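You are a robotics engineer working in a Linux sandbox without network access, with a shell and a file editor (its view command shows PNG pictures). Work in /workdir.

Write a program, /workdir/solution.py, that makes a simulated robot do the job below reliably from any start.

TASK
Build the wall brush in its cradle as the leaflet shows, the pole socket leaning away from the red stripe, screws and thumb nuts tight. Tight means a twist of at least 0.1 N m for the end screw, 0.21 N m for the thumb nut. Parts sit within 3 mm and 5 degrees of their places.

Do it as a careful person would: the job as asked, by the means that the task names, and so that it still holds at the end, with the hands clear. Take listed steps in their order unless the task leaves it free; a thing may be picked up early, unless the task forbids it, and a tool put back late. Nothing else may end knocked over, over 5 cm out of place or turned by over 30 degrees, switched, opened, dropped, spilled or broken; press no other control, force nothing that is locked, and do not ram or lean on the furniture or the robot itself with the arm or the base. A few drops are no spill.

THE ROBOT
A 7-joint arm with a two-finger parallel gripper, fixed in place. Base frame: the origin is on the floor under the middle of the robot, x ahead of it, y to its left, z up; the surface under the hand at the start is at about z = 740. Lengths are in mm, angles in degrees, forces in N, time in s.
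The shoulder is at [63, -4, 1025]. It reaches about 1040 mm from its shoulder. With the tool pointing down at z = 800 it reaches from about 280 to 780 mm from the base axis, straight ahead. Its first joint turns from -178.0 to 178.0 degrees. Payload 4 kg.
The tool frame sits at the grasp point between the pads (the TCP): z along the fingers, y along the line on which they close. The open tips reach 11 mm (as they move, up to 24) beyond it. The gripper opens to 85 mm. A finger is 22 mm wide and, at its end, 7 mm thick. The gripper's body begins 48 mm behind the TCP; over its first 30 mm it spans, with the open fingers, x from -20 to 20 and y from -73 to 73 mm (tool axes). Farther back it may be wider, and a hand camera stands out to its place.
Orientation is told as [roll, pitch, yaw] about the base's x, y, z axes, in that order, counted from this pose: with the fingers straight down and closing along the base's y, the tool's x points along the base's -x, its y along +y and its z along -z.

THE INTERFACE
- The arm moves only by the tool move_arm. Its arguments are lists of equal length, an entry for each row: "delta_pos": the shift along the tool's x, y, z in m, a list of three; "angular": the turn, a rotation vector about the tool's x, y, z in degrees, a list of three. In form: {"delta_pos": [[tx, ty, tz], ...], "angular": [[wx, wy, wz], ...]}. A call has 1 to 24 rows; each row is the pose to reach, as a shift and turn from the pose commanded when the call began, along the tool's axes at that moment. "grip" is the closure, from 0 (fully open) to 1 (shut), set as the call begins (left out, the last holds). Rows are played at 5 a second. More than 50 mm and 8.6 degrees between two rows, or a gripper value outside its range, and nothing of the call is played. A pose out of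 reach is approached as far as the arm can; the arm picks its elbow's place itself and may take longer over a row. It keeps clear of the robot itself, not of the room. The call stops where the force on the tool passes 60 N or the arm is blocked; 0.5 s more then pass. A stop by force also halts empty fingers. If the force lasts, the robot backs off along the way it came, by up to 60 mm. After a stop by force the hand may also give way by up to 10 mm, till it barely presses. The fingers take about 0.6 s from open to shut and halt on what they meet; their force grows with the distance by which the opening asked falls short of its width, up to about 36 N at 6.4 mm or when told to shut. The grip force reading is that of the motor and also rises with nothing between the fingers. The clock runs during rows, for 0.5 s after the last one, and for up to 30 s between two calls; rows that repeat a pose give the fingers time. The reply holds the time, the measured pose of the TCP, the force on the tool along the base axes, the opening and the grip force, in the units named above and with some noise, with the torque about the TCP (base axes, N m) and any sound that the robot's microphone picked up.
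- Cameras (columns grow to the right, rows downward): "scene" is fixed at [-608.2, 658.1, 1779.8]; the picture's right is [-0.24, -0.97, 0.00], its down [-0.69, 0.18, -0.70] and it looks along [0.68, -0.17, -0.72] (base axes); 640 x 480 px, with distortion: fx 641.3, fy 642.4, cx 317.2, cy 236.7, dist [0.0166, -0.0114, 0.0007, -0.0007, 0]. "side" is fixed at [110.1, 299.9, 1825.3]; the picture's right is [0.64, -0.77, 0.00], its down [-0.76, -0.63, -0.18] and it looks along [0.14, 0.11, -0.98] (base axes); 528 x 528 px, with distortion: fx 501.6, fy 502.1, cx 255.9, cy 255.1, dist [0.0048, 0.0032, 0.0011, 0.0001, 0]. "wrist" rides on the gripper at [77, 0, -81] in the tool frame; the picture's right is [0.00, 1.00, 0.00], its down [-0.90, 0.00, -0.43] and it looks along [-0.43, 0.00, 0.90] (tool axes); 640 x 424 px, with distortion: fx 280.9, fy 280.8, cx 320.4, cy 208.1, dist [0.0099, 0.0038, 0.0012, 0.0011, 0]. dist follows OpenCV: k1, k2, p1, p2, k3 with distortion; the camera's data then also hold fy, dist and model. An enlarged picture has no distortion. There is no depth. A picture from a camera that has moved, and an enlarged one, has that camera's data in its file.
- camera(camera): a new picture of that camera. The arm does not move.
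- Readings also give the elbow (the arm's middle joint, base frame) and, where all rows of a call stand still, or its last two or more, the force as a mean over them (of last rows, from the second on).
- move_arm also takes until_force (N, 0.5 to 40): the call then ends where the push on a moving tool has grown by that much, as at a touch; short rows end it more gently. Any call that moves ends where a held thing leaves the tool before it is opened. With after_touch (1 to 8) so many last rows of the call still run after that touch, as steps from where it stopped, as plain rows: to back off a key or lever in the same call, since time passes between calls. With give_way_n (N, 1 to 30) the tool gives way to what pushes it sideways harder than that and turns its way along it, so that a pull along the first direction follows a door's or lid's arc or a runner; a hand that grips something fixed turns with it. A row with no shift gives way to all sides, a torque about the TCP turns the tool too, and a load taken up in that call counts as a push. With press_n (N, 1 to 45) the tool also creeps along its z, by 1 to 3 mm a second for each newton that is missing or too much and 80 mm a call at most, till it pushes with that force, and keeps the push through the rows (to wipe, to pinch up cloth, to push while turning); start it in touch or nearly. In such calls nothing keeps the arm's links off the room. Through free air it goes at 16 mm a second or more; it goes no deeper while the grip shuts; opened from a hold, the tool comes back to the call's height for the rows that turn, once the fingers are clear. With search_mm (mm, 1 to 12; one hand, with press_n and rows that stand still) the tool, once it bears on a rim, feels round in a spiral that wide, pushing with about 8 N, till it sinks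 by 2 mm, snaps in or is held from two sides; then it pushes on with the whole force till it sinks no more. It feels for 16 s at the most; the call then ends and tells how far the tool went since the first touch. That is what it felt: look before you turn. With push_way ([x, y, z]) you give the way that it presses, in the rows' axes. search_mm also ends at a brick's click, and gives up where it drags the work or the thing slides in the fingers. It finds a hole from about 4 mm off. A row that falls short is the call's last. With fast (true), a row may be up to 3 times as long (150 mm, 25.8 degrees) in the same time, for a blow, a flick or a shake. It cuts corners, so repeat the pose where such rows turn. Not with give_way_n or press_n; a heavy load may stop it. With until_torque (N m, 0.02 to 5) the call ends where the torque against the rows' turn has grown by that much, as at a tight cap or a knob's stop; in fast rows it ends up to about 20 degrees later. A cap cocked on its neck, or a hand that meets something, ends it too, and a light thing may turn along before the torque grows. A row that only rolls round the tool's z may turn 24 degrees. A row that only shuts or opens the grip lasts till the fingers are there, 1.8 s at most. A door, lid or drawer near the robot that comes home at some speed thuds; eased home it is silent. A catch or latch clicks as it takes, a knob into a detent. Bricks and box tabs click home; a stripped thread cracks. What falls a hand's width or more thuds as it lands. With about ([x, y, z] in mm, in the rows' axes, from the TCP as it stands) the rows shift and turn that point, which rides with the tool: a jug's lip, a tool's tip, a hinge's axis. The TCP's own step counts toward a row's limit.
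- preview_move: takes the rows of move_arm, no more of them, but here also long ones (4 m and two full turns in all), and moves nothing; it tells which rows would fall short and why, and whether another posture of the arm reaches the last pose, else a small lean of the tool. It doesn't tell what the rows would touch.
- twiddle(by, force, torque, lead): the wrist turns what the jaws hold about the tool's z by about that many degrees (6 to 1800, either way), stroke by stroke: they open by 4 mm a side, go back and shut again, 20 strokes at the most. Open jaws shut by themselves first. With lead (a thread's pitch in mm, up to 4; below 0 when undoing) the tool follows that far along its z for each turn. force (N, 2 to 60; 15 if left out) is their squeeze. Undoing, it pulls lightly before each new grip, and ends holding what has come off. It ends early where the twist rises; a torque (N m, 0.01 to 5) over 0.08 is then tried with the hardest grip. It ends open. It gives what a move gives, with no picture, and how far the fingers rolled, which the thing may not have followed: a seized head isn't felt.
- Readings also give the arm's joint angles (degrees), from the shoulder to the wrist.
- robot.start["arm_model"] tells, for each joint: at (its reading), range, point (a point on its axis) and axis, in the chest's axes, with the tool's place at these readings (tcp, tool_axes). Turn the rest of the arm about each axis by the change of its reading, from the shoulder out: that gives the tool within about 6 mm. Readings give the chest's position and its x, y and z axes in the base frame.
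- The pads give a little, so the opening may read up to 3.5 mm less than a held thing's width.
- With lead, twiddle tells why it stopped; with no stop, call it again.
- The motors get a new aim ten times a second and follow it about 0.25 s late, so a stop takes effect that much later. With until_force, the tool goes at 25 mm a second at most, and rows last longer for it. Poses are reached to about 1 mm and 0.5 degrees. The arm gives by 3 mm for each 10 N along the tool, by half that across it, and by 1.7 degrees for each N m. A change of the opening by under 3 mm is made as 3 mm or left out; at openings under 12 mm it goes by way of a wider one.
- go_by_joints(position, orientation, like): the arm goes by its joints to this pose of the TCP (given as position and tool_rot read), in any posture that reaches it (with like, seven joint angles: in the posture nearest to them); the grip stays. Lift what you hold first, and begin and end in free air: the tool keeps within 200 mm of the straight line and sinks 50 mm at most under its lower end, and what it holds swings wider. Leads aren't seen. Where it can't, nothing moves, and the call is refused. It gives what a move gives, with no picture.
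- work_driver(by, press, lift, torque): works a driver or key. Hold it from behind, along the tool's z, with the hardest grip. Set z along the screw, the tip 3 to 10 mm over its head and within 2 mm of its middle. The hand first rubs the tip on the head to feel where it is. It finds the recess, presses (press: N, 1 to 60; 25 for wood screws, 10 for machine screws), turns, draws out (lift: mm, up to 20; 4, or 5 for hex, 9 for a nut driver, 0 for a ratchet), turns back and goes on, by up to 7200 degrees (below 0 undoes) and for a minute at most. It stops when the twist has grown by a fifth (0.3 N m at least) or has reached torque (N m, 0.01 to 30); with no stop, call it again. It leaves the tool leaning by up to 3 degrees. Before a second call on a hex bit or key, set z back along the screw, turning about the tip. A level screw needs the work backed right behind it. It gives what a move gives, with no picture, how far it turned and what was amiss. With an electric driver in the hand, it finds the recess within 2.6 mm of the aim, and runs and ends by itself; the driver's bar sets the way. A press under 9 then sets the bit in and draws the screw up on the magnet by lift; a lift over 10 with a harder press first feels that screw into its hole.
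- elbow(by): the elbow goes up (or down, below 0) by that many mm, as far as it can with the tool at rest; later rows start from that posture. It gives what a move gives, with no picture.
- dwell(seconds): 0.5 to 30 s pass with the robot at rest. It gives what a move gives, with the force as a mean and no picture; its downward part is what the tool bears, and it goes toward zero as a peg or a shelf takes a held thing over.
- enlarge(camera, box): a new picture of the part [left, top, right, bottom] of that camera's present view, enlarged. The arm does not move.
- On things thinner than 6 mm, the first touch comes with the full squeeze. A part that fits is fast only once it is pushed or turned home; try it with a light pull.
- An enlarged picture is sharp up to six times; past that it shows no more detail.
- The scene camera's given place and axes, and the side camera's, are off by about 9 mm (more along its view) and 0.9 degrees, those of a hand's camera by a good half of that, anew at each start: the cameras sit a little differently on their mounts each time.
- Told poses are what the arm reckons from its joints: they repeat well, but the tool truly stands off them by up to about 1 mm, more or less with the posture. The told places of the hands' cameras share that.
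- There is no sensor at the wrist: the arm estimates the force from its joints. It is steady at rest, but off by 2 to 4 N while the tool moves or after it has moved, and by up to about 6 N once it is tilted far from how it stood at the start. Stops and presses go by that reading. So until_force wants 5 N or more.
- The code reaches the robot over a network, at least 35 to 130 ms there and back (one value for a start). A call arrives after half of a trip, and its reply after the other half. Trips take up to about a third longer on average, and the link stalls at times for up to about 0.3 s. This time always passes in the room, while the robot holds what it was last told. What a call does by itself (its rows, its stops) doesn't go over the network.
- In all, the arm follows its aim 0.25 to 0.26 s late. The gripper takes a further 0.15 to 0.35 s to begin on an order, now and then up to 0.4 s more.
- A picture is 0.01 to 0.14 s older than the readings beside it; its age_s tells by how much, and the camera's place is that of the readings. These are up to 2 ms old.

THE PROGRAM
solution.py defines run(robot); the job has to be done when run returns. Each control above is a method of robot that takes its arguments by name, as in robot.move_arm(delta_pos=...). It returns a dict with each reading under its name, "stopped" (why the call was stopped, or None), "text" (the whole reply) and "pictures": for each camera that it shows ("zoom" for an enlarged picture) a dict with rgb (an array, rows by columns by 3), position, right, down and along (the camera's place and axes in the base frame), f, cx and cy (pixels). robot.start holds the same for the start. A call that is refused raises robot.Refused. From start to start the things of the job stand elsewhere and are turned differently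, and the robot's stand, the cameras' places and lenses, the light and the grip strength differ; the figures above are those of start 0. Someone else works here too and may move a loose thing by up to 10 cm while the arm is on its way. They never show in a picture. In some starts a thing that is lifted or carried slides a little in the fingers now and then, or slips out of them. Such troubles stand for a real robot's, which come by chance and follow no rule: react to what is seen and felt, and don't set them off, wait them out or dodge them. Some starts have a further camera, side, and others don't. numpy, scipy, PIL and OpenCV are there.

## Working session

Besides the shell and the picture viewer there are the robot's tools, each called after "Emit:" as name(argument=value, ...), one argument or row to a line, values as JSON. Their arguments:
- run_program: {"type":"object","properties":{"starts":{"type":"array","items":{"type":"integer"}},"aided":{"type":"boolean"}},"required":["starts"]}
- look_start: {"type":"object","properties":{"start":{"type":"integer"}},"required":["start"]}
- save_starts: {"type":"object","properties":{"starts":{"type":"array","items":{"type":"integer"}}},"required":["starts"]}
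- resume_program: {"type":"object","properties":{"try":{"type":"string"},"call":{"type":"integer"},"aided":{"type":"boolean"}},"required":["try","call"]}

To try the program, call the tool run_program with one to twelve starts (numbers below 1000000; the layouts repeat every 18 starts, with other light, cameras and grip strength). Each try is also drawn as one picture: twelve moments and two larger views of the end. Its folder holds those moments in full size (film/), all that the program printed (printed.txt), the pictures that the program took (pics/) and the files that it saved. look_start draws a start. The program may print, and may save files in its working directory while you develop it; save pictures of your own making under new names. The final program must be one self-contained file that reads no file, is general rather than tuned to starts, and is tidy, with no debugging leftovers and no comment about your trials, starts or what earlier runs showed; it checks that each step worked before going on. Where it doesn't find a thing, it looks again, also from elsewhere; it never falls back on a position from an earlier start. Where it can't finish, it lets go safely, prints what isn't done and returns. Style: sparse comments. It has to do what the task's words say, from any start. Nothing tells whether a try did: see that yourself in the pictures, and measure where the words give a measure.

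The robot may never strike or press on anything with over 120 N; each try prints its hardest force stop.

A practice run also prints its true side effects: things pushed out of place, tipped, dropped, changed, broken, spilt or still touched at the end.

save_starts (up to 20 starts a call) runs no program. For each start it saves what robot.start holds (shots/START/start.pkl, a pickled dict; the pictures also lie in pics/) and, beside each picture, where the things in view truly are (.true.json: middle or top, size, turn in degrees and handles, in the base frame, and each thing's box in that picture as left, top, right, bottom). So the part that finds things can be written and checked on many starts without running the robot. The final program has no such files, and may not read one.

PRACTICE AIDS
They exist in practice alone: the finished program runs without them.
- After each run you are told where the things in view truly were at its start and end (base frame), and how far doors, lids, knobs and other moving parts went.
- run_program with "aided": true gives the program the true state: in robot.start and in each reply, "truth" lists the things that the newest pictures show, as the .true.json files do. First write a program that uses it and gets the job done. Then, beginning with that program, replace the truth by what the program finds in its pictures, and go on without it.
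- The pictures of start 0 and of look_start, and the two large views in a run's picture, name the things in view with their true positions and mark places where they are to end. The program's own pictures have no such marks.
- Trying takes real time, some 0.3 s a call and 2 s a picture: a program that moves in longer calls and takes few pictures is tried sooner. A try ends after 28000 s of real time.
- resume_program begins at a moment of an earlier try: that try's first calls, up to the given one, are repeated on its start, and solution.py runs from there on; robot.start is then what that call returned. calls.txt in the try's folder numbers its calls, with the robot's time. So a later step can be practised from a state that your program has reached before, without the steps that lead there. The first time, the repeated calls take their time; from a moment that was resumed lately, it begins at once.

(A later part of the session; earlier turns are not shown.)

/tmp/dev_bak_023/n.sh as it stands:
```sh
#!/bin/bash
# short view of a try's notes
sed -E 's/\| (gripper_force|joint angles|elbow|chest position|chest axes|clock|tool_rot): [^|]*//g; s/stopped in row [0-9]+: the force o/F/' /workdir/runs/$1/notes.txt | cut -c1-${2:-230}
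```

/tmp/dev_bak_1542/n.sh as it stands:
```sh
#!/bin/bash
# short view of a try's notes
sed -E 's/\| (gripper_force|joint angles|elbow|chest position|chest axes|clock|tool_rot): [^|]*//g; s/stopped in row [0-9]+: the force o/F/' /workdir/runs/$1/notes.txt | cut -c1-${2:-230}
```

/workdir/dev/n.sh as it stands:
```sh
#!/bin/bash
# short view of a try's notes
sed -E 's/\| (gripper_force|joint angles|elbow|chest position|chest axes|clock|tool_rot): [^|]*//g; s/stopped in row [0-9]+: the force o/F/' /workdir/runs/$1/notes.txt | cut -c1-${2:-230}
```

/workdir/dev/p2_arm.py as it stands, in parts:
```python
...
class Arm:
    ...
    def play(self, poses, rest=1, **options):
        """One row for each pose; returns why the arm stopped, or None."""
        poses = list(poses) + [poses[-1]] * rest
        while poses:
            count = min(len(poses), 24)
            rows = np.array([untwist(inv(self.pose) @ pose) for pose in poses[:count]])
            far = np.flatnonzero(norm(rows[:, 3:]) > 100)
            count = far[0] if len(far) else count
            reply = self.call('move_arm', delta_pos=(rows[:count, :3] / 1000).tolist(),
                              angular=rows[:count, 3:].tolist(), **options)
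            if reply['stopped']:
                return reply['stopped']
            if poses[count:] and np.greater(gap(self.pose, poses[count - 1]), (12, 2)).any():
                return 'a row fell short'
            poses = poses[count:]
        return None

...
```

```bash
cd /workdir; dev/n.sh 028_start54 170
```

```text
217 plan screw (22, 16, array([ 14. ,  -0. ,  26.6,  18.8,  -0. , 179. ]))
223 sight screw 0.85 [-2.4 -1.3 -0.   0.  -0.  -3.7] [true [-0.3 -0.3 -1.3] y-117 t82]
226 pick screw 10.90 23.90 [-0.4 -0.6 -0.4] [ 0.2  0.   0.3 -0.1 -0.  -0. ]
228 outline 0.72 [-1.7 -0.3  0.5  0.   0.9 -1.4] [true [-0.4 -1.2 -1.1] y-121 t81]
232 outline 0.81 [-0.3  0.  -0.2  0.  -0.1 -1.4] [true [0.  0.2 1. ] y-154 t2]
234 outline 0.88 [-0.2 -0.1 -0.2 -0.   0.5  0. ] [true [-0.1 -0.1  0.2] y-167 t2]
235 hole 0.79 [-0.9 -0.4] ahead -0.97
238 lower screw None [ 4.2 -0.6  0. ] [-3.8  0.5  0.1  0.4  0.3 -0. ]
241 head 0.77 [ 0.5  1.2 -0.   0.   0.   0. ]
241 == done the screw at -136 mm 376.20 5
241 plan screw None
247 sight screw 0.55 [ 1.7  1.1  0.   0.  -0.   1.9] [true [-1.8 -0.9 -1.4] y-179 t82]
250 pick screw 25.90 23.90 [ 0.4 -0.6  0.5] [-0.2 -0.2  0.4 -0.2 -0.2 -0.3]
252 outline 0.28 [ 1.1 -1.2  0.1  0.   1.2  0.5] [true [-1.9 -0.6 -0.6] y-179 t84]
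252 TROUBLE the screw at 136 mm the screw is not seen in the fingers 
255 outline 0.46 [ 1.  -1.2  0.1  0.   1.6 -0.2] [true [-2.2  0.6 -0.9] y-180 t84]
257 lower screw None [ 1.5 -1.9  4.9] [ 0.8  0.6  0.3  0.  -0.2  0.1]
259 == done recovery 415.40 12
259 plan screw (16, 16, array([ 15. ,  -0. ,  27.1,  31.3,  -0. , 177.3]))
263 sight screw 0.83 [ 0.2  0.6  0.   0.   0.  -1.1] [true [-1.2  0.1 -1.4] y-118 t82]
269 pick screw 10.40 23.70 [-0.2 -0.5  0.6] [-0.3 -0.   0.5  0.   0.1  0. ]
271 outline 0.69 [-2.9 -0.5  0.1 -0.  -0.7 -0.3] [true [-0.6  0.2 -0.7] y-119 t82]
276 outline 0.76 [-1.  -0.2 -0.3  0.   0.6 -0.2] [true [-0.2 -1.2  1.2] y-164 t1]
278 outline 0.81 [-0.3  0.  -0.1 -0.   0.3 -0.1] [true [-0.6 -1.   2.1] y-164 t1]
279 hole 0.81 [-0.8 -0.1] ahead -0.76
282 lower screw None [ 3.6 -0.3  1.8] [-3.5 -0.1 -0.4 -0.2 -0.1  0.1]
285 head 0.86 [ 0.4 -0.8  0.   0.   0.   0. ]
285 == done the screw at 136 mm 453.50 15
285 plan screwdriver (0, 16, array([  0.,   0., 154.,   0.,   0.,   0.]))
289 sight tool block 0.95 [ 0.5 -0.  -0.   0.   0.   0. ] [true [-0.8 -0.4  0. ] y0 t0]
290 standing 0.57 [-3.2 -0.3  3.5 -0.2  0.7  0. ] [true [-0.5  0.1 -3.4] y0 t1]
293 pick screwdriver 26.90 23.60 [ 0.  -1.3  0.1] [-0.4 -0.4 -0.1 -0.  -0.1  0.3]
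305 bit 0.77 [0.8 0.4 0.  0.  0.  1.1] tip [ -0.1   0.4 154.6] [true [-2.4 -1.4  0.6] y-0 t1]
307 head 0.78 [ 0.1  2.  -0.   0.   0.   0. ]
320 stroke 4.20 0.00 True [ 62.5  44.2 -23.5  56.2  16.   82.3 117.9]
327 stroke 3.30 0.00 True [ 73.   42.1   0.6  57.1  -0.3  80.8 127.3]
330 stopped stopped in row 17: the torque grew by the amount asked; the commanded pose is now the measured one
334 stroke 1.93 -0.13 True [ 73.1  42.3   1.1  56.9  -0.4  81.2 127.4]
338 stopped stopped in row 5: the torque grew by the amount asked; the commanded pose is now the measured one
342 stroke -2.66 -0.08 True [ 62.8  44.1 -22.3  57.6  15.4  80.1 117.8]
349 stroke -3.10 0.00 True [ 71.4  42.6  -2.1  57.6   1.2  79.9 126.7]
352 stopped stopped in row 7: the torque grew by the amount asked; the commanded pose is now the measured one
356 stroke 2.40 0.02 False [ 73.   42.9   0.6  55.5  -0.3  82.5 127.7]
364 stroke 0.52 0.00 True [ 62.6  44.2 -23.   56.6  15.9  81.8 118.2]
371 stroke -4.90 0.00 True [ 50.8  53.9 -60.3  56.7  44.9  89.5 102.6]
377 stroke -1.78 0.00 True [ 63.1  44.4 -21.7  56.7  15.   81.4 118.8]
384 stroke -5.40 0.00 True [ 63.2  44.1 -21.3  58.1  15.   79.9 118.6]
393 stroke -5.49 0.00 True [ 62.9  45.6 -25.5  57.5  17.8  82.5 117.6]
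402 stroke -7.40 0.00 True [ 72.4  42.6  -1.1  58.2   1.1  79.1 126.7]
412 stroke -7.30 0.00 True [ 62.   44.9 -24.1  57.5  16.9  80.6 117.4]
419 stroke -7.50 0.00 True [ 62.7  44.5 -22.8  57.9  16.2  80.2 117.8]
425 stroke -7.37 0.00 True [ 72.9  42.7   1.4  58.1  -1.3  79.4 128.3]
432 stroke -7.29 0.00 True [ 49.8  55.4 -63.9  56.8  47.7  90.5 101.3]
432 TROUBLE tightening the screw at -136 mm the screw did not come tight 
440 sight tool block 0.98 [-0.1 -0.2 -0.   0.   0.  -0. ] [true [-0.9 -0.2  0. ] y0 t0]
444 bit 0.08 [-2.2  1.9  0.  -0.   0.  -0.2] tip [  2.1   2.4 147.5] [true [ 4.7  3.2 -0.4] y0 t7]
449 lower screwdriver Fn [ 0.9 -1.2  0.7] [ 0.9  0.3 64.1 -0.  -0.3  0.1]
450 feel clock: 887.8 | position: [558.6, 125.9, 957.5] | joints allow a turn about the tool's z of: [80.0, -360.0] | the tool went since the first touch: [0.7, 2.2, -0.1
461 lower screwdriver Fn [ 1.1 -1.3  1.2] [ 0.2 -0.1 63.8 -0.2  0.1  0.1]
462 feel clock: 918.1 | position: [553.1, 121.1, 955.8] | joints allow a turn about the tool's z of: [80.0, -360.0] | the tool went since the first touch: [-5.0, -2.8, -1
463 TROUBLE recovering the screwdriver did not go home 
467 sight tool block 0.98 [ 0.1  0.1 -0.   0.   0.  -0.1] [true [-0.9 -0.4  0. ] y1 t0]
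471 bit 0.07 [-1.2  0.4  0.   0.  -0.   7.2] tip [  1.1   0.9 146.2] [true [ 4.9  6.1 -0.8] y0 t10]
474 lower screwdriver Fn [0.2 0.8 0.6] [-0.3 -1.1 63.9 -0.3  0.1  0.2]
475 feel clock: 952.0 | position: [559.0, 125.3, 955.9] | joints allow a turn about the tool's z of: [80.0, -360.0] | the tool went since the first touch: [1.2, 1.1, -0.5
486 lower screwdriver Fn [0.5 0.2 1.3] [-0.1 -0.6 63.5  0.1 -0.1 -0.1]
487 feel clock: 982.2 | position: [563.0, 122.8, 952.9] | joints allow a turn about the tool's z of: [80.0, -360.0] | the tool went since the first touch: [4.7, 0.2, -2.8
488 TROUBLE recovering the screwdriver did not go home 
491 sight tool block 0.98 [ 0.5 -0.2 -0.   0.   0.  -0. ] [true [-1.3 -0.6  0. ] y-0 t0]
493 TROUBLE recovering the bit touched nothing 
496 sight tool block 0.98 [-0.2 -0.2 -0.   0.   0.  -0. ] [true [-1.4 -0.3  0. ] y-0 t0]
498 TROUBLE recovering the bit touched nothing 
501 == done recovery 1010.00 20
501 plan screwdriver (0, 16, array([  0.,   0., 154.,   0.,   0.,   0.]))
504 sight tool block 0.61 [ 0.   0.3 -0.  -0.  -0.  -0.1] [true [-11.1 -11.6   0. ] y-0 t0]
505 standing 0.21 [ 0.6 -0.2 -6.5  0.1  3.3 -0. ] [true [17.7 21.  -2.3] y0 t16]
507 recognise [(0.14, 0, array([543., 174.])), (0.12, 0, array([579., 186.])), (0.08, 0, array([555., 195.])), (0.07, 0, array([600., 171.]))]
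510 recognise [(0.08, 0, array([591., 177.])), (0.06, 0, array([543., 174.]))]
528 chart tool block [0.39, 0.33, 0.3, 0.3] 
528 chart fallen screwdriver [0.47, 0.24, 0.22] 
528 chart socket [0.86, 0.44, 0.43, 0.27] [true [-0.7 -0.1  0.3] y0 t0]
528 chart frame rest [0.22, 0.15, 0.14, 0.13] 
528 chart screw block [0.86, 0.58, 0.33, 0.31] 
528 chart thumb nut [0.65, 0.53, 0.19, 0.18, 0.11] [true [-1.1 -0.   0.5] y0 t0] [true [-1.   0.4  0.5] y0 t0]
544 chart tool block [0.38, 0.37, 0.35, 0.28] [true [ 255.4 -313.2    0. ] y-85 t0]
544 chart fallen screwdriver [0.29, 0.21] [true [87.  39.  78.1] y-0 t16]
544 chart socket [0.89, 0.48, 0.44, 0.3] [true [-1.2  0.1  0.3] y0 t0]
544 chart frame rest [0.43, 0.29, 0.25, 0.23] 
544 chart screw block [0.84, 0.4, 0.38, 0.38] 
544 chart thumb nut [0.8, 0.75, 0.13, 0.13, 0.09] [true [-2.2  0.8  0.5] y-0 t0] [true [-2.1  0.2  0.5] y0 t0]
566 chart tool block [0.47, 0.4, 0.38, 0.31] 
566 chart fallen screwdriver [0.29, 0.25, 0.25] 
566 chart socket [0.85, 0.43, 0.35, 0.25] [true [-0.9  0.   0.3] y0 t0]
566 chart frame rest [0.27, 0.18, 0.17, 0.13] 
566 chart screw block [0.89, 0.32, 0.32, 0.29] 
566 chart thumb nut [0.55, 0.53, 0.18, 0.15] [true [-0.8  0.1  0.5] y0 t0] [true [-1.1  0.5  0.5] y0 t0]
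566 plan screwdriver (0, 16, array([  0.,   0., 154.,   0.,   0.,   0.]))
572 sight tool block 0.47 [-0.   0.1 -0.  -0.   0.   0.8] [true [20.3 26.4  0. ] y-0 t0]
573 standing 0.00 [0. 0. 0. 0. 0. 0.] [true [53.3 63.4 -9. ] y0 t16]
575 recognise [(0.25, 0, array([552., 164.])), (0.2, 0, array([569., 151.])), (0.2, 0, array([612., 173.])), (0.19, 0, array([584., 146.]))]
578 recognise [(0.2, 0, array([606., 145.])), (0.19, 0, array([582., 165.])), (0.15, 0, array([550., 162.])), (0.08, 0, array([617., 155.]))]
596 chart tool block [0.44, 0.38, 0.35, 0.32] 
596 chart fallen screwdriver [0.55, 0.34, 0.3, 0.2] 
596 chart socket [0.86, 0.45, 0.44, 0.28] [true [-0.8  0.1  0.3] y0 t0]
596 chart frame rest [0.32, 0.16, 0.15, 0.12] 
596 chart screw block [0.93, 0.32, 0.3, 0.28] 
596 chart thumb nut [0.8, 0.78, 0.22, 0.19, 0.11] [true [-1.2  0.6  0.5] y-0 t0] [true [-1.   0.2  0.5] y0 t0]
596 plan fallen screwdriver None
596 TROUBLE tightening the screw at -136 mm the fallen screwdriver cannot be reached 
597 stopped stopped in row 5: the arm was blocked (arm near the robot's body); the commanded pose is now the measured one
602 recognise [(0.28, 0, array([542., 153.])), (0.28, 0, array([583., 173.])), (0.26, 0, array([536., 190.])), (0.2, 0, array([564., 210.]))]
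605 recognise [(0.23, 0, array([552., 175.])), (0.22, 0, array([596., 174.])), (0.2, 0, array([549., 145.]))]
605 == done recovery 1186.80 57
625 chart tool block [0.61, 0.42, 0.36, 0.27] 
625 chart fallen screwdriver [0.55, 0.3, 0.3] 
625 chart socket [0.86, 0.45, 0.43, 0.28] [true [-0.8 -0.   0.3] y0 t0]
625 chart frame rest [0.68, 0.29, 0.28, 0.23] 
625 chart screw block [0.94, 0.53, 0.52, 0.32] 
625 chart thumb nut [0.82, 0.81, 0.16, 0.15, 0.14] [true [-1.1  0.4  0.5] y0 t0] [true [-1.   0.1  0.5] y-0 t0]
625 plan screwdriver (0, 16, array([  0.,   0., 154.,   0.,   0.,   0.]))
632 sight tool block 0.95 [ 0.4  0.1 -0.   0.   0.   0. ] [true [-1.9 -0.4  0. ] y-0 t0]
633 standing 0.05 [ 0.2  0.1 -0.3  0.2  2.  -0. ] [true [28.7 34.  -8.7] y-0 t16]
635 recognise [(0.22, 0, array([544., 180.])), (0.21, 0, array([600., 172.])), (0.12, 0, array([576., 190.])), (0.05, 0, array([534., 163.]))]
638 recognise [(0.2, 0, array([605., 159.])), (0.15, 0, array([547., 165.])), (0.12, 0, array([579., 178.]))]
655 chart tool block [0.39, 0.38, 0.34, 0.27] 
655 chart fallen screwdriver [0.45, 0.23, 0.23] 
655 chart socket [0.87, 0.45, 0.44, 0.27] [true [-0.7 -0.1  0.3] y0 t0]
655 chart frame rest [0.71, 0.32, 0.3] 
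655 chart screw block [0.91, 0.59, 0.3, 0.24] 
655 chart thumb nut [0.77, 0.71, 0.12, 0.11, 0.11] [true [-1.   0.   0.5] y-0 t0] [true [-1.1  0.4  0.5] y0 t0]
671 chart tool block [0.3, 0.25, 0.25, 0.24] [true [ 291.5 -233.6   -0. ] y-85 t0]
671 chart fallen screwdriver [0.28, 0.19] [true [87.4 38.3 78.2] y-0 t16]
671 chart socket [0.89, 0.48, 0.43, 0.3] [true [-1.3 -0.1  0.3] y0 t0]
671 chart frame rest [0.67, 0.41, 0.35, 0.3] 
671 chart screw block [0.8, 0.42, 0.42, 0.38] 
671 chart thumb nut [0.78, 0.73, 0.1, 0.09, 0.08] [true [-1.8  0.3  0.5] y-0 t0] [true [-2.   0.1  0.5] y-0 t0]
693 chart tool block [0.47, 0.39, 0.33, 0.29] 
693 chart fallen screwdriver [0.29, 0.2] 
693 chart socket [0.84, 0.43, 0.35, 0.25] [true [-0.9  0.   0.3] y0 t0]
693 chart frame rest [0.4, 0.19, 0.19, 0.18] 
693 chart screw block [0.87, 0.37, 0.34, 0.3] 
693 chart thumb nut [0.51, 0.51] [true [-1.   0.4  0.5] y0 t0] [true [-0.9  0.8  0.5] y0 t0]
693 plan screwdriver (0, 16, array([  0.,   0., 154.,   0.,   0.,   0.]))
699 sight tool block 0.48 [-0.   0.1 -0.  -0.   0.   0.3] [true [20.1 26.1  0. ] y-0 t0]
700 standing 0.00 [0. 0. 0. 0. 0. 0.] [true [53.1 63.1 -9. ] y-0 t16]
702 recognise [(0.23, 0, array([589., 215.])), (0.2, 0, array([546., 175.])), (0.19, 0, array([568., 152.])), (0.18, 0, array([612., 175.]))]
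705 recognise [(0.24, 0, array([579., 172.])), (0.21, 0, array([607., 146.])), (0.16, 0, array([549., 161.])), (0.15, 0, array([590., 141.]))]
722 chart tool block [0.43, 0.37, 0.28, 0.23] 
722 chart fallen screwdriver [0.54, 0.34, 0.29, 0.2] 
722 chart socket [0.86, 0.45, 0.36, 0.27] [true [-0.7  0.2  0.3] y0 t0]
722 chart frame rest [0.55, 0.26, 0.25, 0.2] 
722 chart screw block [0.93, 0.29, 0.29, 0.22] 
722 chart thumb nut [0.8, 0.79, 0.14, 0.13, 0.11] [true [-1.1  0.7  0.5] y0 t0] [true [-1.   0.3  0.5] y-0 t0]
722 plan screwdriver (0, 16, array([  0.,   0., 154.,   0.,   0.,   0.]))
728 sight tool block 0.54 [-0.   0.  -0.  -0.   0.   0.1] [true [13.6 18.5  0. ] y-0 t0]
729 standing 0.02 [ 1.  -0.5  0.9 -0.8 -3.  -0. ] [true [49.7 58.  -9.7] y0 t16]
731 recognise [(0.21, 0, array([572., 182.])), (0.19, 0, array([575., 162.])), (0.19, 0, array([596., 157.])), (0.16, 0, array([541., 173.]))]
734 recognise [(0.25, 0, array([607., 183.])), (0.16, 0, array([606., 146.])), (0.15, 0, array([590., 185.])), (0.15, 0, array([558., 183.]))]
751 stopped stopped in row 7: the arm was blocked (arm near the robot's body); the commanded pose is now the measured one
753 stopped stopped in row 3: the arm was blocked (arm near the robot's body); the commanded pose is now the measured one
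755 stopped stopped in row 2: the arm was blocked (arm near the robot's body); the commanded pose is now the measured one
757 stopped stopped in row 2: the arm was blocked (arm near the robot's body); the commanded pose is now the measured one
758 TROUBLE tightening the screw at -136 mm the arm did not get to its goal 
759 stopped stopped in row 4: the arm was blocked (arm near the robot's body); the commanded pose is now the measured one
759 == done recovery 1436.60 102
776 chart tool block [0.63, 0.43, 0.33, 0.27] [true [-1.7  0.4 -0. ] y-0 t0]
776 chart fallen screwdriver [0.55, 0.37] [true [-9.7 18.1 78.5] y-0 t16]
776 chart socket [0.87, 0.45, 0.44, 0.28] [true [-0.7  0.2  0.3] y0 t0]
776 chart frame rest [0.69, 0.34, 0.28] 
776 chart screw block [0.93, 0.5, 0.31, 0.3] [true [-1.   0.5  0. ] y-0 t0]
776 chart thumb nut [0.83, 0.83, 0.15, 0.13, 0.12] [true [-1.   0.4  0.5] y0 t0] [true [-1.1  0.8  0.5] y0 t0]
776 plan screwdriver (0, 16, array([  0.,   0., 154.,   0.,   0.,   0.]))
783 sight tool block 0.95 [ 0.2  0.3 -0.   0.   0.  -0. ] [true [-1.6  0.1  0. ] y-0 t0]
784 standing 0.05 [-0.   0.4 -1.6 -0.8  2.1  0. ] [true [30.5 33.3 -7.3] y-0 t16]
786 recognise [(0.21, 0, array([545., 180.])), (0.21, 0, array([601., 173.])), (0.16, 0, array([588., 146.])), (0.12, 0, array([579., 190.]))]
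789 recognise [(0.22, 0, array([604., 161.])), (0.21, 0, array([577., 172.])), (0.14, 0, array([548., 168.])), (0.13, 0, array([587., 144.]))]
810 chart tool block [0.38, 0.33, 0.27, 0.2] 
810 chart fallen screwdriver [0.49, 0.46, 0.23] 
810 chart socket [0.86, 0.44, 0.43, 0.27] [true [-0.6 -0.1  0.3] y0 t0]
810 chart frame rest [0.64, 0.3, 0.28, 0.25] 
810 chart screw block [0.87, 0.59, 0.31, 0.29] 
810 chart thumb nut [0.73, 0.55, 0.18, 0.16, 0.15] [true [-0.9 -0.1  0.5] y0 t0] [true [-1.   0.3  0.5] y-0 t0]
826 chart tool block [0.64, 0.29, 0.24, 0.2] [true [-2.4  0.4  0. ] y-0 t0]
826 chart fallen screwdriver [0.19, 0.16, 0.09, 0.07] [true [16.9 -6.4 78.1] y-0 t16]
826 chart socket [0.89, 0.48, 0.44, 0.28] [true [-1.2 -0.   0.3] y0 t0]
826 chart frame rest [0.8, 0.45, 0.41, 0.33] 
826 chart screw block [0.84, 0.48, 0.47, 0.35] 
826 chart thumb nut [0.76, 0.73, 0.17, 0.14, 0.09] [true [-2.   0.4  0.5] y0 t0] [true [-2.1  0.2  0.5] y0 t0]
826 plan screwdriver (0, 16, array([  0.,   0., 154.,   0.,   0.,   0.]))
828 sight tool block 0.95 [-0.1  1.  -0.   0.   0.  -0. ] [true [-1.5 -0.3  0. ] y-0 t0]
829 standing 0.03 [ 0.3  0.7 -0.5 -0.1  2.  -0. ] [true [29.8 33.5 -8.4] y0 t16]
831 recognise [(0.21, 0, array([603., 162.])), (0.21, 0, array([544., 181.])), (0.17, 0, array([587., 146.])), (0.11, 0, array([578., 190.]))]
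< truncated lines 194-368 >
...[-0.9  0.3  0.5] y-0 t0] [true [-1.2  0.7  0.5] y0 t0]
1298 chart fallen thumb nut [0.36, 0.21, 0.21, 0.19] [true [-1.9  4.2 -4.7] y0 t0]
1298 chart fallen thumb nut [0.32, 0.15, 0.13] [true [-3.9  5.   0.7] y-0 t0]
1298 plan screwdriver (0, 16, array([  0.,   0., 154.,   0.,   0.,   0.]))
1304 sight tool block 0.97 [ 0.3  0.4 -0.   0.   0.   0. ] [true [-1.8 -0.2  0. ] y-0 t0]
1305 standing 0.02 [ -0.2   0.1 -10.    0.2   8.    0. ] [true [22.7 26.9  1.9] y0 t16]
1307 recognise [(0.21, 0, array([543., 180.])), (0.2, 0, array([603., 161.])), (0.2, 0, array([537., 166.])), (0.17, 0, array([578., 170.]))]
1310 recognise [(0.21, 0, array([605., 160.])), (0.2, 0, array([576., 174.])), (0.14, 0, array([547., 166.]))]
1327 chart tool block [0.39, 0.34, 0.27, 0.27] 
1327 chart fallen screwdriver [0.48, 0.45, 0.25] 
1327 chart socket [0.87, 0.45, 0.44, 0.27] [true [-0.5  0.2  0.3] y0 t0]
1327 chart frame rest [0.59, 0.28, 0.23, 0.23] 
1327 chart screw block [0.88, 0.58, 0.3, 0.27] 
1327 chart thumb nut [0.8, 0.68, 0.17, 0.17, 0.17] [true [-0.8  0.3  0.5] y0 t0] [true [-0.9  0.7  0.5] y-0 t0]
1343 chart tool block [0.35, 0.31, 0.3, 0.26] [true [ 253.1 -310.8    0. ] y-85 t0]
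1343 chart fallen screwdriver [0.28, 0.21, 0.16] [true [87.4 38.5 78.1] y-0 t16]
1343 chart socket [0.89, 0.48, 0.44, 0.28] [true [-1.1 -0.1  0.3] y0 t0]
1343 chart frame rest [0.7, 0.43, 0.38, 0.37] 
1343 chart screw block [0.85, 0.44, 0.41, 0.41] 
1343 chart thumb nut [0.75, 0.75, 0.2, 0.09, 0.09] [true [-2.1  0.3  0.5] y-0 t0] [true [-2.2  0.8  0.5] y0 t0]
1365 chart tool block [0.65, 0.48, 0.42, 0.36] 
1365 chart fallen screwdriver [0.34, 0.27, 0.18] 
1365 chart socket [0.85, 0.44, 0.34, 0.26] [true [-0.8  0.1  0.3] y0 t0]
1365 chart frame rest [0.33, 0.18, 0.17, 0.12] 
1365 chart screw block [0.91, 0.35, 0.32, 0.3] 
1365 chart thumb nut [0.82, 0.78, 0.17, 0.15, 0.11] [true [-1.1  0.6  0.5] y-0 t0] [true [-1.   0.4  0.5] y-0 t0]
1365 plan screwdriver (0, 16, array([  0.,   0., 154.,   0.,   0.,   0.]))
1371 sight tool block 0.96 [ 0.3  0.  -0.   0.   0.  -0.1] [true [-1.9  0.   0. ] y-0 t0]
1372 standing 0.03 [ 0.5 -0.2 -1.  -0.1  2.2  0. ] [true [28.5 34.  -7.9] y0 t16]
1374 recognise [(0.2, 0, array([600., 173.])), (0.17, 0, array([549., 194.])), (0.1, 0, array([579., 193.])), (0.06, 0, array([600., 151.]))]
1377 recognise [(0.21, 0, array([605., 160.])), (0.19, 0, array([575., 177.])), (0.15, 0, array([548., 167.]))]
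1395 chart tool block [0.63, 0.42, 0.33, 0.22] 
1395 chart fallen screwdriver [0.55] 
1395 chart socket [0.86, 0.45, 0.43, 0.27] [true [-0.5 -0.1  0.3] y0 t0]
1395 chart frame rest [0.62, 0.28, 0.25, 0.23] 
1395 chart screw block [0.93, 0.49, 0.24, 0.23] 
1395 chart thumb nut [0.83, 0.81, 0.16, 0.13, 0.12] [true [-0.9  0.4  0.5] y-0 t0] [true [-0.8 -0.   0.5] y0 t0]
1395 plan screwdriver (0, 16, array([  0.,   0., 154.,   0.,   0.,   0.]))
1402 sight tool block 0.94 [ 0.4 -0.2 -0.   0.   0.  -0. ] [true [-1.8 -0.2  0. ] y-0 t0]
1403 standing 0.05 [ 0.   0.6 -1.4 -0.8  2.   0. ] [true [30.5 33.  -7.6] y0 t16]
1405 recognise [(0.21, 0, array([544., 180.])), (0.2, 0, array([601., 172.])), (0.19, 0, array([554., 197.]))]
1408 recognise [(0.21, 0, array([577., 171.])), (0.21, 0, array([604., 160.])), (0.15, 0, array([547., 167.]))]
1427 chart tool block [0.64, 0.41, 0.37, 0.29] 
1427 chart fallen screwdriver [0.56] 
1427 chart socket [0.87, 0.44, 0.43, 0.28] [true [-0.6  0.   0.3] y0 t0]
1427 chart frame rest [0.56, 0.27, 0.25, 0.2] 
1427 chart screw block [0.93, 0.53, 0.51, 0.25] 
1427 chart thumb nut [0.84, 0.82, 0.19, 0.15, 0.13] [true [-1.   0.6  0.5] y-0 t0] [true [-0.8  0.1  0.5] y0 t0]
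1427 plan screwdriver (0, 16, array([  0.,   0., 154.,   0.,   0.,   0.]))
1434 sight tool block 0.95 [ 0.3  0.1 -0.   0.   0.   0. ] [true [-1.8 -0.1  0. ] y-0 t0]
1435 standing 0.04 [ 0.1  0.4 -0.7 -0.9  2.   0. ] [true [30.6 33.1 -8.2] y-0 t16]
1437 recognise [(0.31, 0, array([553., 143.])), (0.24, 0, array([588., 147.])), (0.21, 0, array([544., 181.])), (0.07, 0, array([603., 181.]))]
1440 recognise [(0.19, 0, array([575., 177.])), (0.19, 0, array([592., 161.])), (0.14, 0, array([547., 167.]))]
1457 chart tool block [0.4, 0.38, 0.34, 0.26] 
1457 chart fallen screwdriver [0.49, 0.24] 
1457 chart socket [0.85, 0.44, 0.42, 0.27] [true [-0.7  0.2  0.3] y0 t0]
1457 chart frame rest [0.72, 0.36, 0.36, 0.29] 
1457 chart screw block [0.89, 0.58, 0.32, 0.3] 
1457 chart thumb nut [0.75, 0.57, 0.16, 0.16, 0.14] [true [-1.   0.3  0.5] y0 t0] [true [-1.   0.9  0.5] y-0 t0]
1473 chart tool block [0.34, 0.29, 0.28, 0.28] [true [ 309.6 -251.5   -0. ] y-85 t0]
1473 chart fallen screwdriver [0.28, 0.21] [true [87.  39.4 78.1] y-0 t16]
1473 chart socket [0.89, 0.47, 0.44, 0.3] [true [-1.   0.   0.3] y0 t0]
1473 chart frame rest [0.33, 0.15, 0.14, 0.13] 
1473 chart screw block [0.8, 0.43, 0.4, 0.4] 
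1473 chart thumb nut [0.78, 0.75, 0.18, 0.14, 0.09] [true [-2.1  0.7  0.5] y0 t0] [true [-2.   0.3  0.5] y-0 t0]
1494 stopped stopped in row 6: the arm was blocked (arm near the robot's body); the commanded pose is now the measured one
1496 stopped stopped in row 2: the arm was blocked (arm near the robot's body); the commanded pose is now the measured one
1498 stopped stopped in row 2: the arm was blocked (arm near the robot's body); the commanded pose is now the measured one
1502 chart tool block [0.52, 0.47, 0.37, 0.32] 
1502 chart fallen screwdriver [0.31, 0.28, 0.18, 0.15] 
1502 chart socket [0.84, 0.43, 0.34, 0.26] [true [-0.9 -0.   0.3] y0 t0]
1502 chart frame rest [0.48, 0.26, 0.26, 0.22] 
1502 chart screw block [0.9, 0.51, 0.3, 0.27] 
1502 chart thumb nut [0.53, 0.52, 0.16] [true [-1.   0.1  0.5] y0 t0] [true [-1.1  0.5  0.5] y0 t0]
1502 plan screwdriver (0, 16, array([  0.,   0., 154.,   0.,   0.,   0.]))
1508 sight tool block 0.96 [ 0.4  0.4 -0.   0.   0.  -0. ] [true [-1.6 -0.4  0. ] y-0 t0]
1509 standing 0.05 [ 0.1 -0.1 -0.7  0.1  2.2 -0. ] [true [28.8 34.1 -8.2] y0 t16]
1511 recognise [(0.23, 0, array([542., 149.])), (0.21, 0, array([599., 173.])), (0.21, 0, array([543., 181.])), (0.15, 0, array([574., 181.]))]
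1514 recognise [(0.19, 0, array([575., 176.])), (0.17, 0, array([606., 155.])), (0.06, 0, array([603., 181.])), (0.05, 0, array([555., 184.]))]
1531 chart tool block [0.57, 0.44, 0.37, 0.27] 
1531 chart fallen screwdriver [0.55, 0.27] 
1531 chart socket [0.86, 0.45, 0.43, 0.28] [true [-0.7  0.1  0.3] y0 t0]
1531 chart frame rest [0.68, 0.33, 0.31, 0.26] 
1531 chart screw block [0.92, 0.52, 0.29, 0.28] 
1531 chart thumb nut [0.79, 0.77, 0.16, 0.13, 0.12] [true [-1.1  0.6  0.5] y0 t0] [true [-1.   0.2  0.5] y0 t0]
1531 plan screwdriver (0, 16, array([  0.,   0., 154.,   0.,   0.,   0.]))
1538 sight tool block 0.95 [ 0.1  0.  -0.   0.   0.   0. ] [true [-1.8 -0.1  0. ] y-0 t0]
1539 standing 0.06 [ 0.2  0.7 -0.7 -0.8  1.8  0. ] [true [30.8 33.1 -8.2] y0 t16]
1541 recognise [(0.21, 0, array([544., 180.])), (0.21, 0, array([600., 173.])), (0.19, 0, array([551., 199.])), (0.06, 0, array([600., 196.]))]
1544 recognise [(0.22, 0, array([605., 160.])), (0.2, 0, array([575., 177.])), (0.15, 0, array([547., 167.]))]
1561 chart tool block [0.42, 0.36, 0.26, 0.24] 
1561 chart fallen screwdriver [0.55, 0.33, 0.31, 0.2] 
1561 chart socket [0.86, 0.44, 0.43, 0.27] [true [-0.5 -0.2  0.3] y0 t0]
1561 chart frame rest [0.59, 0.31, 0.29, 0.25] 
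1561 chart screw block [0.89, 0.38, 0.29, 0.21] 
1561 chart thumb nut [0.81, 0.73, 0.13, 0.13, 0.12] [true [-1.  -0.1  0.5] y0 t0] [true [-1.1  0.4  0.5] y0 t0]
1561 plan screwdriver (0, 16, array([  0.,   0., 154.,   0.,   0.,   0.]))
1562 stopped stopped in row 9: the arm was blocked (arm near the robot's body); the commanded pose is now the measured one
1569 sight tool block 0.54 [-0.   0.  -0.  -0.   0.   0.1] [true [13.8 18.6  0. ] y-0 t0]
1570 standing 0.02 [-0.3 -0.1 -0.2  0.1 -2.2  0. ] [true [49.1 58.8 -8.8] y0 t16]
1572 recognise [(0.23, 0, array([557., 162.])), (0.21, 0, array([577., 187.])), (0.18, 0, array([603., 159.])), (0.17, 0, array([589., 180.]))]
1575 recognise [(0.2, 0, array([611., 178.])), (0.17, 0, array([608., 148.])), (0.14, 0, array([561., 185.]))]
1591 chart tool block [0.38, 0.32, 0.31, 0.27] 
1591 chart fallen screwdriver [0.47, 0.45, 0.25] 
1591 chart socket [0.86, 0.44, 0.43, 0.28] [true [-0.5  0.   0.3] y0 t0]
1591 chart frame rest [0.47, 0.23, 0.23, 0.2] 
1591 chart screw block [0.9, 0.59, 0.32, 0.32] 
1591 chart thumb nut [0.81, 0.61, 0.18, 0.14, 0.11] [true [-0.8  0.1  0.5] y0 t0] [true [-0.9  0.2  0.5] y-0 t0]
1607 chart tool block [0.63, 0.4, 0.24, 0.22] [true [-2.2  0.1  0. ] y-0 t0]
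1607 chart fallen screwdriver [0.23, 0.22, 0.09, 0.06] [true [ 5.9 -9.1 78.3] y-0 t16]
1607 chart socket [0.89, 0.48, 0.44, 0.29] [true [-1.1 -0.3  0.3] y0 t0]
1607 chart frame rest [0.72, 0.39, 0.35, 0.33] 
1607 chart screw block [0.81, 0.46, 0.43, 0.2] 
1607 chart thumb nut [0.8, 0.78, 0.2, 0.1, 0.09] [true [-1.9  0.3  0.5] y-0 t0] [true [-2.   0.   0.5] y0 t0]
1607 plan screwdriver (0, 16, array([  0.,   0., 154.,   0.,   0.,   0.]))
1609 sight tool block 0.93 [-0.3  0.8 -0.   0.  -0.   0. ] [true [-1.3 -0.2  0. ] y-0 t0]
1610 standing 0.05 [ 0.2 -0.3 -0.3  0.2  2.2  0. ] [true [28.8 34.3 -8.6] y-0 t16]
1612 recognise [(0.25, 0, array([586., 146.])), (0.22, 0, array([543., 180.])), (0.12, 0, array([581., 187.])), (0.07, 0, array([608., 166.]))]
1615 recognise [(0.21, 0, array([577., 172.])), (0.21, 0, array([605., 161.])), (0.14, 0, array([548., 168.]))]
1632 stopped stopped in row 6: the arm was blocked (arm near the robot's body); the commanded pose is now the measured one
1636 chart tool block [0.34, 0.31, 0.3, 0.27] 
1636 chart fallen screwdriver [0.5, 0.3, 0.22] 
1636 chart socket [0.86, 0.44, 0.36, 0.28] [true [-0.6 -0.   0.3] y0 t0]
1636 chart frame rest [0.73, 0.34, 0.34, 0.28] 
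1636 chart screw block [0.91, 0.58, 0.54, 0.3] 
1636 chart thumb nut [0.81, 0.76, 0.14, 0.14, 0.12] [true [-0.9  0.   0.5] y-0 t0] [true [-1.   0.5  0.5] y0 t0]
1652 chart tool block [0.65, 0.32, 0.31, 0.29] [true [-2.3  0.   0. ] y-0 t0]
1652 chart fallen screwdriver [0.2, 0.15, 0.09, 0.09] [true [17.  -6.5 78.1] y0 t16]
1652 chart socket [0.89, 0.48, 0.45, 0.27] [true [-1.2 -0.4  0.3] y0 t0]
1652 chart frame rest [0.61, 0.33, 0.28, 0.26] 
1652 chart screw block [0.85, 0.42, 0.38] 
1652 chart thumb nut [0.77, 0.74, 0.16, 0.12, 0.09] [true [-2.1  0.2  0.5] y-0 t0] [true [-2.1 -0.   0.5] y-0 t0]
1652 plan screwdriver (0, 16, array([  0.,   0., 154.,   0.,   0.,   0.]))
1654 sight tool block 0.94 [-0.1  0.5 -0.   0.   0.   0. ] [true [-1.8 -0.2  0. ] y-0 t0]
1655 standing 0.04 [ 0.  -0.1 -1.2 -0.8  2.  -0. ] [true [30.  33.4 -7.7] y0 t16]
1657 recognise [(0.22, 0, array([544., 181.])), (0.21, 0, array([600., 173.])), (0.16, 0, array([587., 145.])), (0.12, 0, array([579., 190.]))]
1660 recognise [(0.22, 0, array([604., 161.])), (0.21, 0, array([579., 165.])), (0.14, 0, array([540., 176.]))]
1679 chart tool block [0.31, 0.3, 0.28, 0.22] 
1679 chart fallen screwdriver [0.49, 0.44, 0.23] 
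1679 chart socket [0.86, 0.44, 0.44, 0.27] [true [-0.5  0.1  0.3] y0 t0]
1679 chart frame rest [0.6, 0.29, 0.27, 0.24] 
1679 chart screw block [0.9, 0.59, 0.3, 0.3] 
1679 chart thumb nut [0.79, 0.58, 0.14, 0.14, 0.11] [true [-0.7  0.2  0.5] y-0 t0] [true [-0.9  0.7  0.5] y0 t0]
1695 chart tool block [0.41, 0.41, 0.27, 0.21] [true [ 719.6 -652.5    0. ] y5 t0]
1695 chart fallen screwdriver [0.29, 0.21] [true [87.3 39.3 78.2] y0 t16]
1695 chart socket [0.89, 0.48, 0.44, 0.28] [true [-1.  -0.   0.3] y0 t0]
1695 chart frame rest [0.65, 0.42, 0.36, 0.36] 
1695 chart screw block [0.86, 0.49, 0.45, 0.3] 
1695 chart thumb nut [0.78, 0.76, 0.18, 0.12, 0.1] [true [-2.1  0.7  0.5] y-0 t0] [true [-2.   0.1  0.5] y0 t0]
1695 plan screwdriver None
1695 TROUBLE tightening the screw at -136 mm the screwdriver cannot be reached 
1701 recognise []
1702 stopped stopped in row 10: the arm was blocked (arm near the robot's body); the commanded pose is now the measured one
1705 recognise []
1705 == done recovery 3011.50 429
1724 chart tool block [0.42, 0.27, 0.27, 0.24] [true [14.1 18.9 -0. ] y-0 t0]
1724 chart fallen screwdriver [0.54, 0.33, 0.31, 0.2] [true [-7.3 20.6 77.2] y-0 t16]
1724 chart socket [0.86, 0.45, 0.43, 0.27] [true [-0.5  0.1  0.3] y0 t0]
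1724 chart frame rest [0.62, 0.31, 0.3, 0.26] 
1724 chart screw block [0.92, 0.52, 0.26, 0.21] [true [-0.8  0.3  0. ] y0 t0]
1724 chart thumb nut [0.83, 0.81, 0.16, 0.15, 0.14] [true [-0.7  0.1  0.5] y0 t0] [true [-0.8  0.5  0.5] y0 t0]
1724 plan screwdriver (0, 16, array([  0.,   0., 154.,   0.,   0.,   0.]))
1730 sight tool block 0.54 [-0.   0.  -0.  -0.   0.   0.1] [true [14.1 18.9  0. ] y-0 t0]
1731 standing 0.01 [-0.3  0.  -0.1 -1.1 -1.8  0. ] [true [50.7 57.3 -8.8] y0 t16]
1733 recognise [(0.24, 0, array([548., 161.])), (0.19, 0, array([603., 161.])), (0.18, 0, array([607., 195.]))]
1736 recognise [(0.2, 0, array([612., 178.])), (0.2, 0, array([580., 136.])), (0.2, 0, array([557., 150.])), (0.15, 0, array([561., 185.]))]
1753 chart tool block [0.61, 0.42, 0.26, 0.22] 
1753 chart fallen screwdriver [0.56, 0.3] 
1753 chart socket [0.87, 0.45, 0.36, 0.28] [true [-0.6  0.   0.3] y0 t0]
1753 chart frame rest [0.43, 0.16, 0.16, 0.15] 
1753 chart screw block [0.92, 0.33, 0.32, 0.28] 
1753 chart thumb nut [0.83, 0.82, 0.14, 0.13, 0.12] [true [-1.1  0.6  0.5] y-0 t0] [true [-1.   0.1  0.5] y0 t0]
1753 plan screwdriver (0, 16, array([  0.,   0., 154.,   0.,   0.,   0.]))
1759 sight tool block 0.94 [ 0.4  0.1 -0.   0.   0.  -0. ] [true [-1.8 -0.3  0. ] y-0 t0]
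1760 standing 0.05 [-0.   0.3 -1.5 -0.9  2.1  0. ] [true [30.4 32.9 -7.5] y0 t16]
1762 recognise [(0.37, 0, array([563., 140.])), (0.2, 0, array([600., 172.])), (0.2, 0, array([544., 180.])), (0.13, 0, array([572., 210.]))]
1765 recognise [(0.21, 0, array([580., 165.])), (0.21, 0, array([605., 160.])), (0.14, 0, array([547., 167.]))]
1781 chart tool block [0.39, 0.32, 0.32, 0.29] 
1781 chart fallen screwdriver [0.49, 0.45, 0.22] 
1781 chart socket [0.86, 0.45, 0.44, 0.27] [true [-0.6  0.2  0.3] y0 t0]
1781 chart frame rest [0.5, 0.27, 0.27, 0.2] 
1781 chart screw block [0.85, 0.58, 0.3, 0.26] 
1781 chart thumb nut [0.82, 0.6, 0.16, 0.14, 0.13] [true [-0.8  0.3  0.5] y-0 t0] [true [-1.   0.7  0.5] y0 t0]
1797 chart tool block [0.42, 0.29, 0.29, 0.27] [true [ 719.1 -652.2    0. ] y5 t0]
1797 chart fallen screwdriver [0.28, 0.2] [true [87.1 39.2 78.1] y0 t16]
1797 chart socket [0.89, 0.49, 0.44, 0.28] [true [-1.2  0.1  0.3] y0 t0]
1797 chart frame rest [0.68, 0.41, 0.37, 0.35] 
1797 chart screw block [0.77, 0.44, 0.41, 0.39] 
1797 chart thumb nut [0.8, 0.73, 0.18, 0.11, 0.08] [true [-1.7  0.3  0.5] y0 t0] [true [-2.   0.3  0.5] y0 t0]
1797 plan screwdriver None
1797 TROUBLE tightening the screw at -136 mm the screwdriver cannot be reached 
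1803 recognise []
1805 recognise []
1805 == done recovery 3183.90 458
1805 END ['tightening the screw at -136 mm', 'tightening the screw at 136 mm']
```

```bash
cd /workdir
cat > dev/n.sh <<'EOF'
#!/bin/bash
# short view of a try's notes: n.sh TRY [width] [max lines]
sed -E 's/\| (gripper_force|joint angles|elbow|chest position|chest axes|clock|tool_rot): [^|]*//g; s/stopped in row [0-9]+: the force o/F/; s/; the commanded pose is now the measured one//' /workdir/runs/$1/notes.txt | cut -c1-${2:-170} | head -${3:-400}
EOF
awk '$1>=310 && $1<=357' runs/028_start54/moves.txt | sed -E 's/ q\[[^]]*\]//; s/move_arm //; s/stopped in row/row/' | grep -v elbow | cut -c1-170
```

```text
310 3 [ 0.2 -0.1  4.5] [-0.1  0.2  0.1] -> [235.3, 566.8, 972.7] [0.4, -0.3, 19.6] F[-0.4, -1.1, -1.7] M[0.27, -0.09, 0.1] w26.9 
311 3 [-0.1 -0.4  0.1] [ 0.2  0.2 -0.2] -> [235.7, 566.0, 972.4] [-0.1, 0.3, 20.1] F[0.6, -0.7, -0.5] M[0.14, 0.06, 0.12] w26.9 
312 3 [-0.2  0.3 -0.1] [-0.1 -0.2  0.1] -> [235.6, 566.8, 972.9] [0.0, -0.3, 20.1] F[1.0, -1.0, -1.5] M[0.06, 0.12, 0.07] w26.9 
313 3 [ 0.1 -0.3  0.2] [0.  0.2 0.1] -> [235.7, 566.4, 972.0] [0.0, 0.2, 20.0] F[1.0, -0.9, -0.7] M[0.14, 0.15, 0.04] w26.9 
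314 3 [-0.   0.  -0.4] [ 0.  -0.1 -0. ] -> [235.8, 566.2, 972.5] [0.0, 0.2, 20.0] F[0.7, -0.8, -1.0] M[0.16, 0.19, 0.01] w26.9 
315 3 [-0.   0.2 -0.1] [ 0.  -0.1 -0. ] -> [235.4, 566.3, 972.8] [-0.1, -0.3, 20.1] F[2.0, -1.8, -1.1] M[0.39, 0.28, -0.07] w26.9 
316 9 [-0.2  0.   9.2] [-0.1  0.3  0.1] -> [235.2, 566.8, 968.2] [0.1, 0.1, 19.8] F[0.4, -1.4, 0.0] M[0.22, 0.06, 0.03] w26.9 row 8: the force on the tool changed by as m
317 24 [0 0 0] [  0.   0. 270.] -> [235.7, 565.8, 965.8] [0.3, 0.3, 109.8] F[-0.1, -3.4, 10.8] M[-0.4, 0.24, -0.03] w26.9 
318 4 [  0.1   0.1 -20. ] [0. 0. 0.] -> [236.3, 567.4, 978.7] [0.0, -0.2, 109.9] F[0.7, -0.6, -1.5] M[0.14, 0.14, 0.1] w26.9 
319 12 [0 0 0] [   0.     0.  -270.2] -> [236.3, 565.7, 978.1] [0.1, 0.2, 20.0] F[1.0, -2.1, -1.2] M[0.37, 0.02, -0.08] w26.9 
321 2 [0.2 0.3 3.2] [ 0.2 -0.2 -0.1] -> [236.0, 566.3, 975.1] [0.2, 0.2, 19.9] F[1.2, -1.7, -1.5] M[0.44, 0.21, -0.08] w26.9 
322 3 [0.3 0.2 3.8] [ 0.2 -0.2 -0.1] -> [234.9, 566.7, 971.6] [-0.3, -0.3, 20.0] F[1.0, -1.1, -1.3] M[0.25, 0.25, 0.0] w26.9 
323 9 [-0.6 -0.5  9.3] [-0.3  0.3 -0. ] -> [234.9, 567.4, 968.8] [-0.2, -0.3, 20.0] F[0.6, -1.2, 0.4] M[0.23, 0.14, 0.06] w26.9 row 7: the force on the tool changed by as
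324 24 [0 0 0] [  0.   0. 270.] -> [235.3, 565.9, 964.9] [0.2, 0.4, 110.3] F[-0.6, -3.7, 11.1] M[-0.26, 0.34, 0.01] w26.9 
325 4 [  0.1   0.1 -20. ] [0. 0. 0.] -> [235.5, 566.4, 977.3] [-0.1, -0.1, 110.3] F[0.5, -0.7, -1.6] M[0.08, 0.11, -0.23] w26.9 
326 12 [0 0 0] [   0.     0.  -269.7] -> [235.2, 565.7, 976.4] [0.0, 0.0, 19.6] F[0.4, -1.3, -0.5] M[0.44, 0.0, 0.07] w26.9 
328 3 [-0.8  0.3  6.8] [-0.   0.1 -0.2] -> [235.7, 566.4, 970.2] [0.0, -0.1, 19.8] F[-0.6, -1.8, 0.1] M[0.25, -0.08, -0.03] w26.9 
329 9 [0.  0.  8.8] [-0.   0.1 -0.2] -> [235.7, 566.7, 967.6] [0.1, -0.1, 20.3] F[1.2, -1.8, 0.2] M[0.37, 0.15, -0.14] w26.9 row 9: the force on the tool changed by as mu
330 24 [0 0 0] [  0.   0. 270.] -> [238.2, 565.1, 963.8] [0.7, -0.2, -153.5] F[0.4, -0.5, 1.8] M[-0.09, 0.18, -0.09] w26.9 row 17: the torque grew by the amount asked; th
331 8 [0 0 0] [ 0.  0. 24.] -> [238.7, 564.1, 963.5] [1.0, -0.3, -177.4] F[0.5, -2.4, 10.3] M[-0.79, 0.25, -0.13] w26.9 
332 4 [ -0.1   0.3 -20. ] [0. 0. 0.] -> [238.4, 565.1, 975.8] [0.4, -0.1, -177.4] F[0.2, -0.6, -1.2] M[0.09, 0.11, -0.2] w26.9 
333 9 [0 0 0] [   0.     0.  -197.4] -> [237.7, 564.5, 976.2] [-0.5, -0.1, 19.5] F[1.2, 0.0, 0.6] M[0.23, 0.18, -0.05] w26.9 
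335 2 [1.3 2.5 3. ] [-0.5  0.1 -0.4] -> [235.2, 566.7, 972.7] [0.0, 0.0, 20.1] F[0.7, -1.3, -1.2] M[0.21, -0.02, 0.06] w26.9 
336 3 [-0.3 -0.4  3.7] [0.  0.  0.1] -> [235.9, 566.1, 969.3] [0.0, 0.0, 20.1] F[0.1, 0.6, -1.8] M[-0.07, -0.01, 0.1] w26.9 
337 9 [0.1 0.4 9.3] [0.  0.  0.1] -> [235.9, 566.3, 960.0] [0.0, -0.1, 20.1] F[2.9, 0.1, -0.1] M[0.03, 0.34, -0.1] w26.9 
338 24 [0 0 0] [  0.   0. 270.] -> [236.2, 568.9, 958.9] [0.5, 0.3, -26.3] F[0.0, -1.1, 1.8] M[0.13, 0.14, 0.0] w26.9 row 5: the torque grew by the amount asked; the comm
339 8 [0 0 0] [ 0.  0. 24.] -> [236.0, 570.0, 958.9] [1.1, 0.7, -50.2] F[0.5, -1.0, 9.8] M[0.38, 0.09, -0.08] w26.9 
340 4 [  0.2   0.4 -20. ] [0. 0. 0.] -> [235.6, 569.2, 970.1] [0.5, 0.5, -50.2] F[1.0, -1.3, -0.5] M[0.25, 0.34, -0.01] w26.9 
341 4 [0 0 0] [  0.    0.  -70.2] -> [237.1, 568.3, 970.3] [0.6, -0.2, 19.4] F[0.2, -2.2, -1.4] M[0.2, 0.29, -0.05] w26.9 
343 3 [ 1.8 -1.6  2.8] [ 0.7  0.2 -0.5] -> [234.6, 566.9, 967.1] [-0.1, -0.2, 20.3] F[1.3, 0.2, -0.4] M[-0.08, 0.26, -0.03] w26.9 
344 3 [-0.5 -0.5 -0.4] [-0.1  0.1  0.2] -> [234.9, 566.8, 967.7] [-0.1, -0.2, 20.3] F[0.9, -0.2, -1.8] M[0.15, 0.18, -0.06] w26.9 
345 9 [-0.6 -0.6  9.1] [-0.1  0.2  0.3] -> [236.7, 566.7, 959.3] [-0.1, 0.3, 19.8] F[1.6, -0.6, -0.1] M[0.07, 0.11, -0.04] w26.9 
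346 24 [0 0 0] [  0.   0. 270.] -> [238.6, 567.8, 958.5] [-0.4, 0.1, 109.9] F[2.0, -0.7, 9.4] M[-0.17, -0.06, 0.09] w26.9 
347 4 [  0.   -0.1 -20. ] [0. 0. 0.] -> [236.9, 566.6, 970.0] [0.2, 0.0, 110.0] F[1.4, -1.4, -0.2] M[0.34, 0.14, -0.09] w26.9 
348 12 [0 0 0] [   0.     0.  -270.1] -> [236.1, 565.4, 969.5] [0.1, 0.2, 19.8] F[-0.2, -2.3, -1.3] M[0.42, 0.11, 0.0] w26.9 
350 3 [1.3 1.1 2. ] [ 0.1 -0.3 -0.2] -> [236.5, 566.6, 968.0] [0.1, 0.3, 19.8] F[-0.2, -1.2, -0.9] M[0.22, -0.12, 0.03] w26.9 
351 9 [0.8 0.1 9.4] [ 0.1 -0.3 -0.2] -> [235.1, 566.7, 966.6] [0.1, -0.2, 20.3] F[-0.2, -1.5, 0.7] M[0.23, -0.06, -0.15] w26.9 row 6: the force on the tool changed by as 
352 24 [0 0 0] [  0.   0. 270.] -> [234.7, 566.9, 965.9] [-0.6, -0.5, -40.3] F[1.2, -0.1, 1.1] M[0.08, 0.19, -0.06] w26.9 row 7: the torque grew by the amount asked; the 
353 8 [0 0 0] [ 0.  0. 24.] -> [234.2, 567.5, 964.0] [-0.6, 0.0, -64.3] F[-0.7, 0.0, 8.1] M[0.06, 0.32, 0.02] w26.9 
354 4 [  0.   -0.2 -20. ] [0. 0. 0.] -> [235.2, 566.8, 977.4] [-0.5, -0.6, -64.4] F[0.5, -1.6, -1.5] M[0.25, 0.27, -0.11] w26.9 
355 4 [0 0 0] [  0.    0.  -84.3] -> [236.7, 566.2, 976.9] [-0.7, 0.5, 19.6] F[0.3, 1.1, -0.1] M[-0.22, -0.13, -0.01] w26.9 
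357 2 [-1.5 -0.5  5.7] [-0.8 -0.4  0.2] -> [236.6, 566.8, 972.0] [0.0, -0.1, 19.9] F[0.1, -0.6, -0.5] M[0.06, -0.05, 0.01] w26.9 
```

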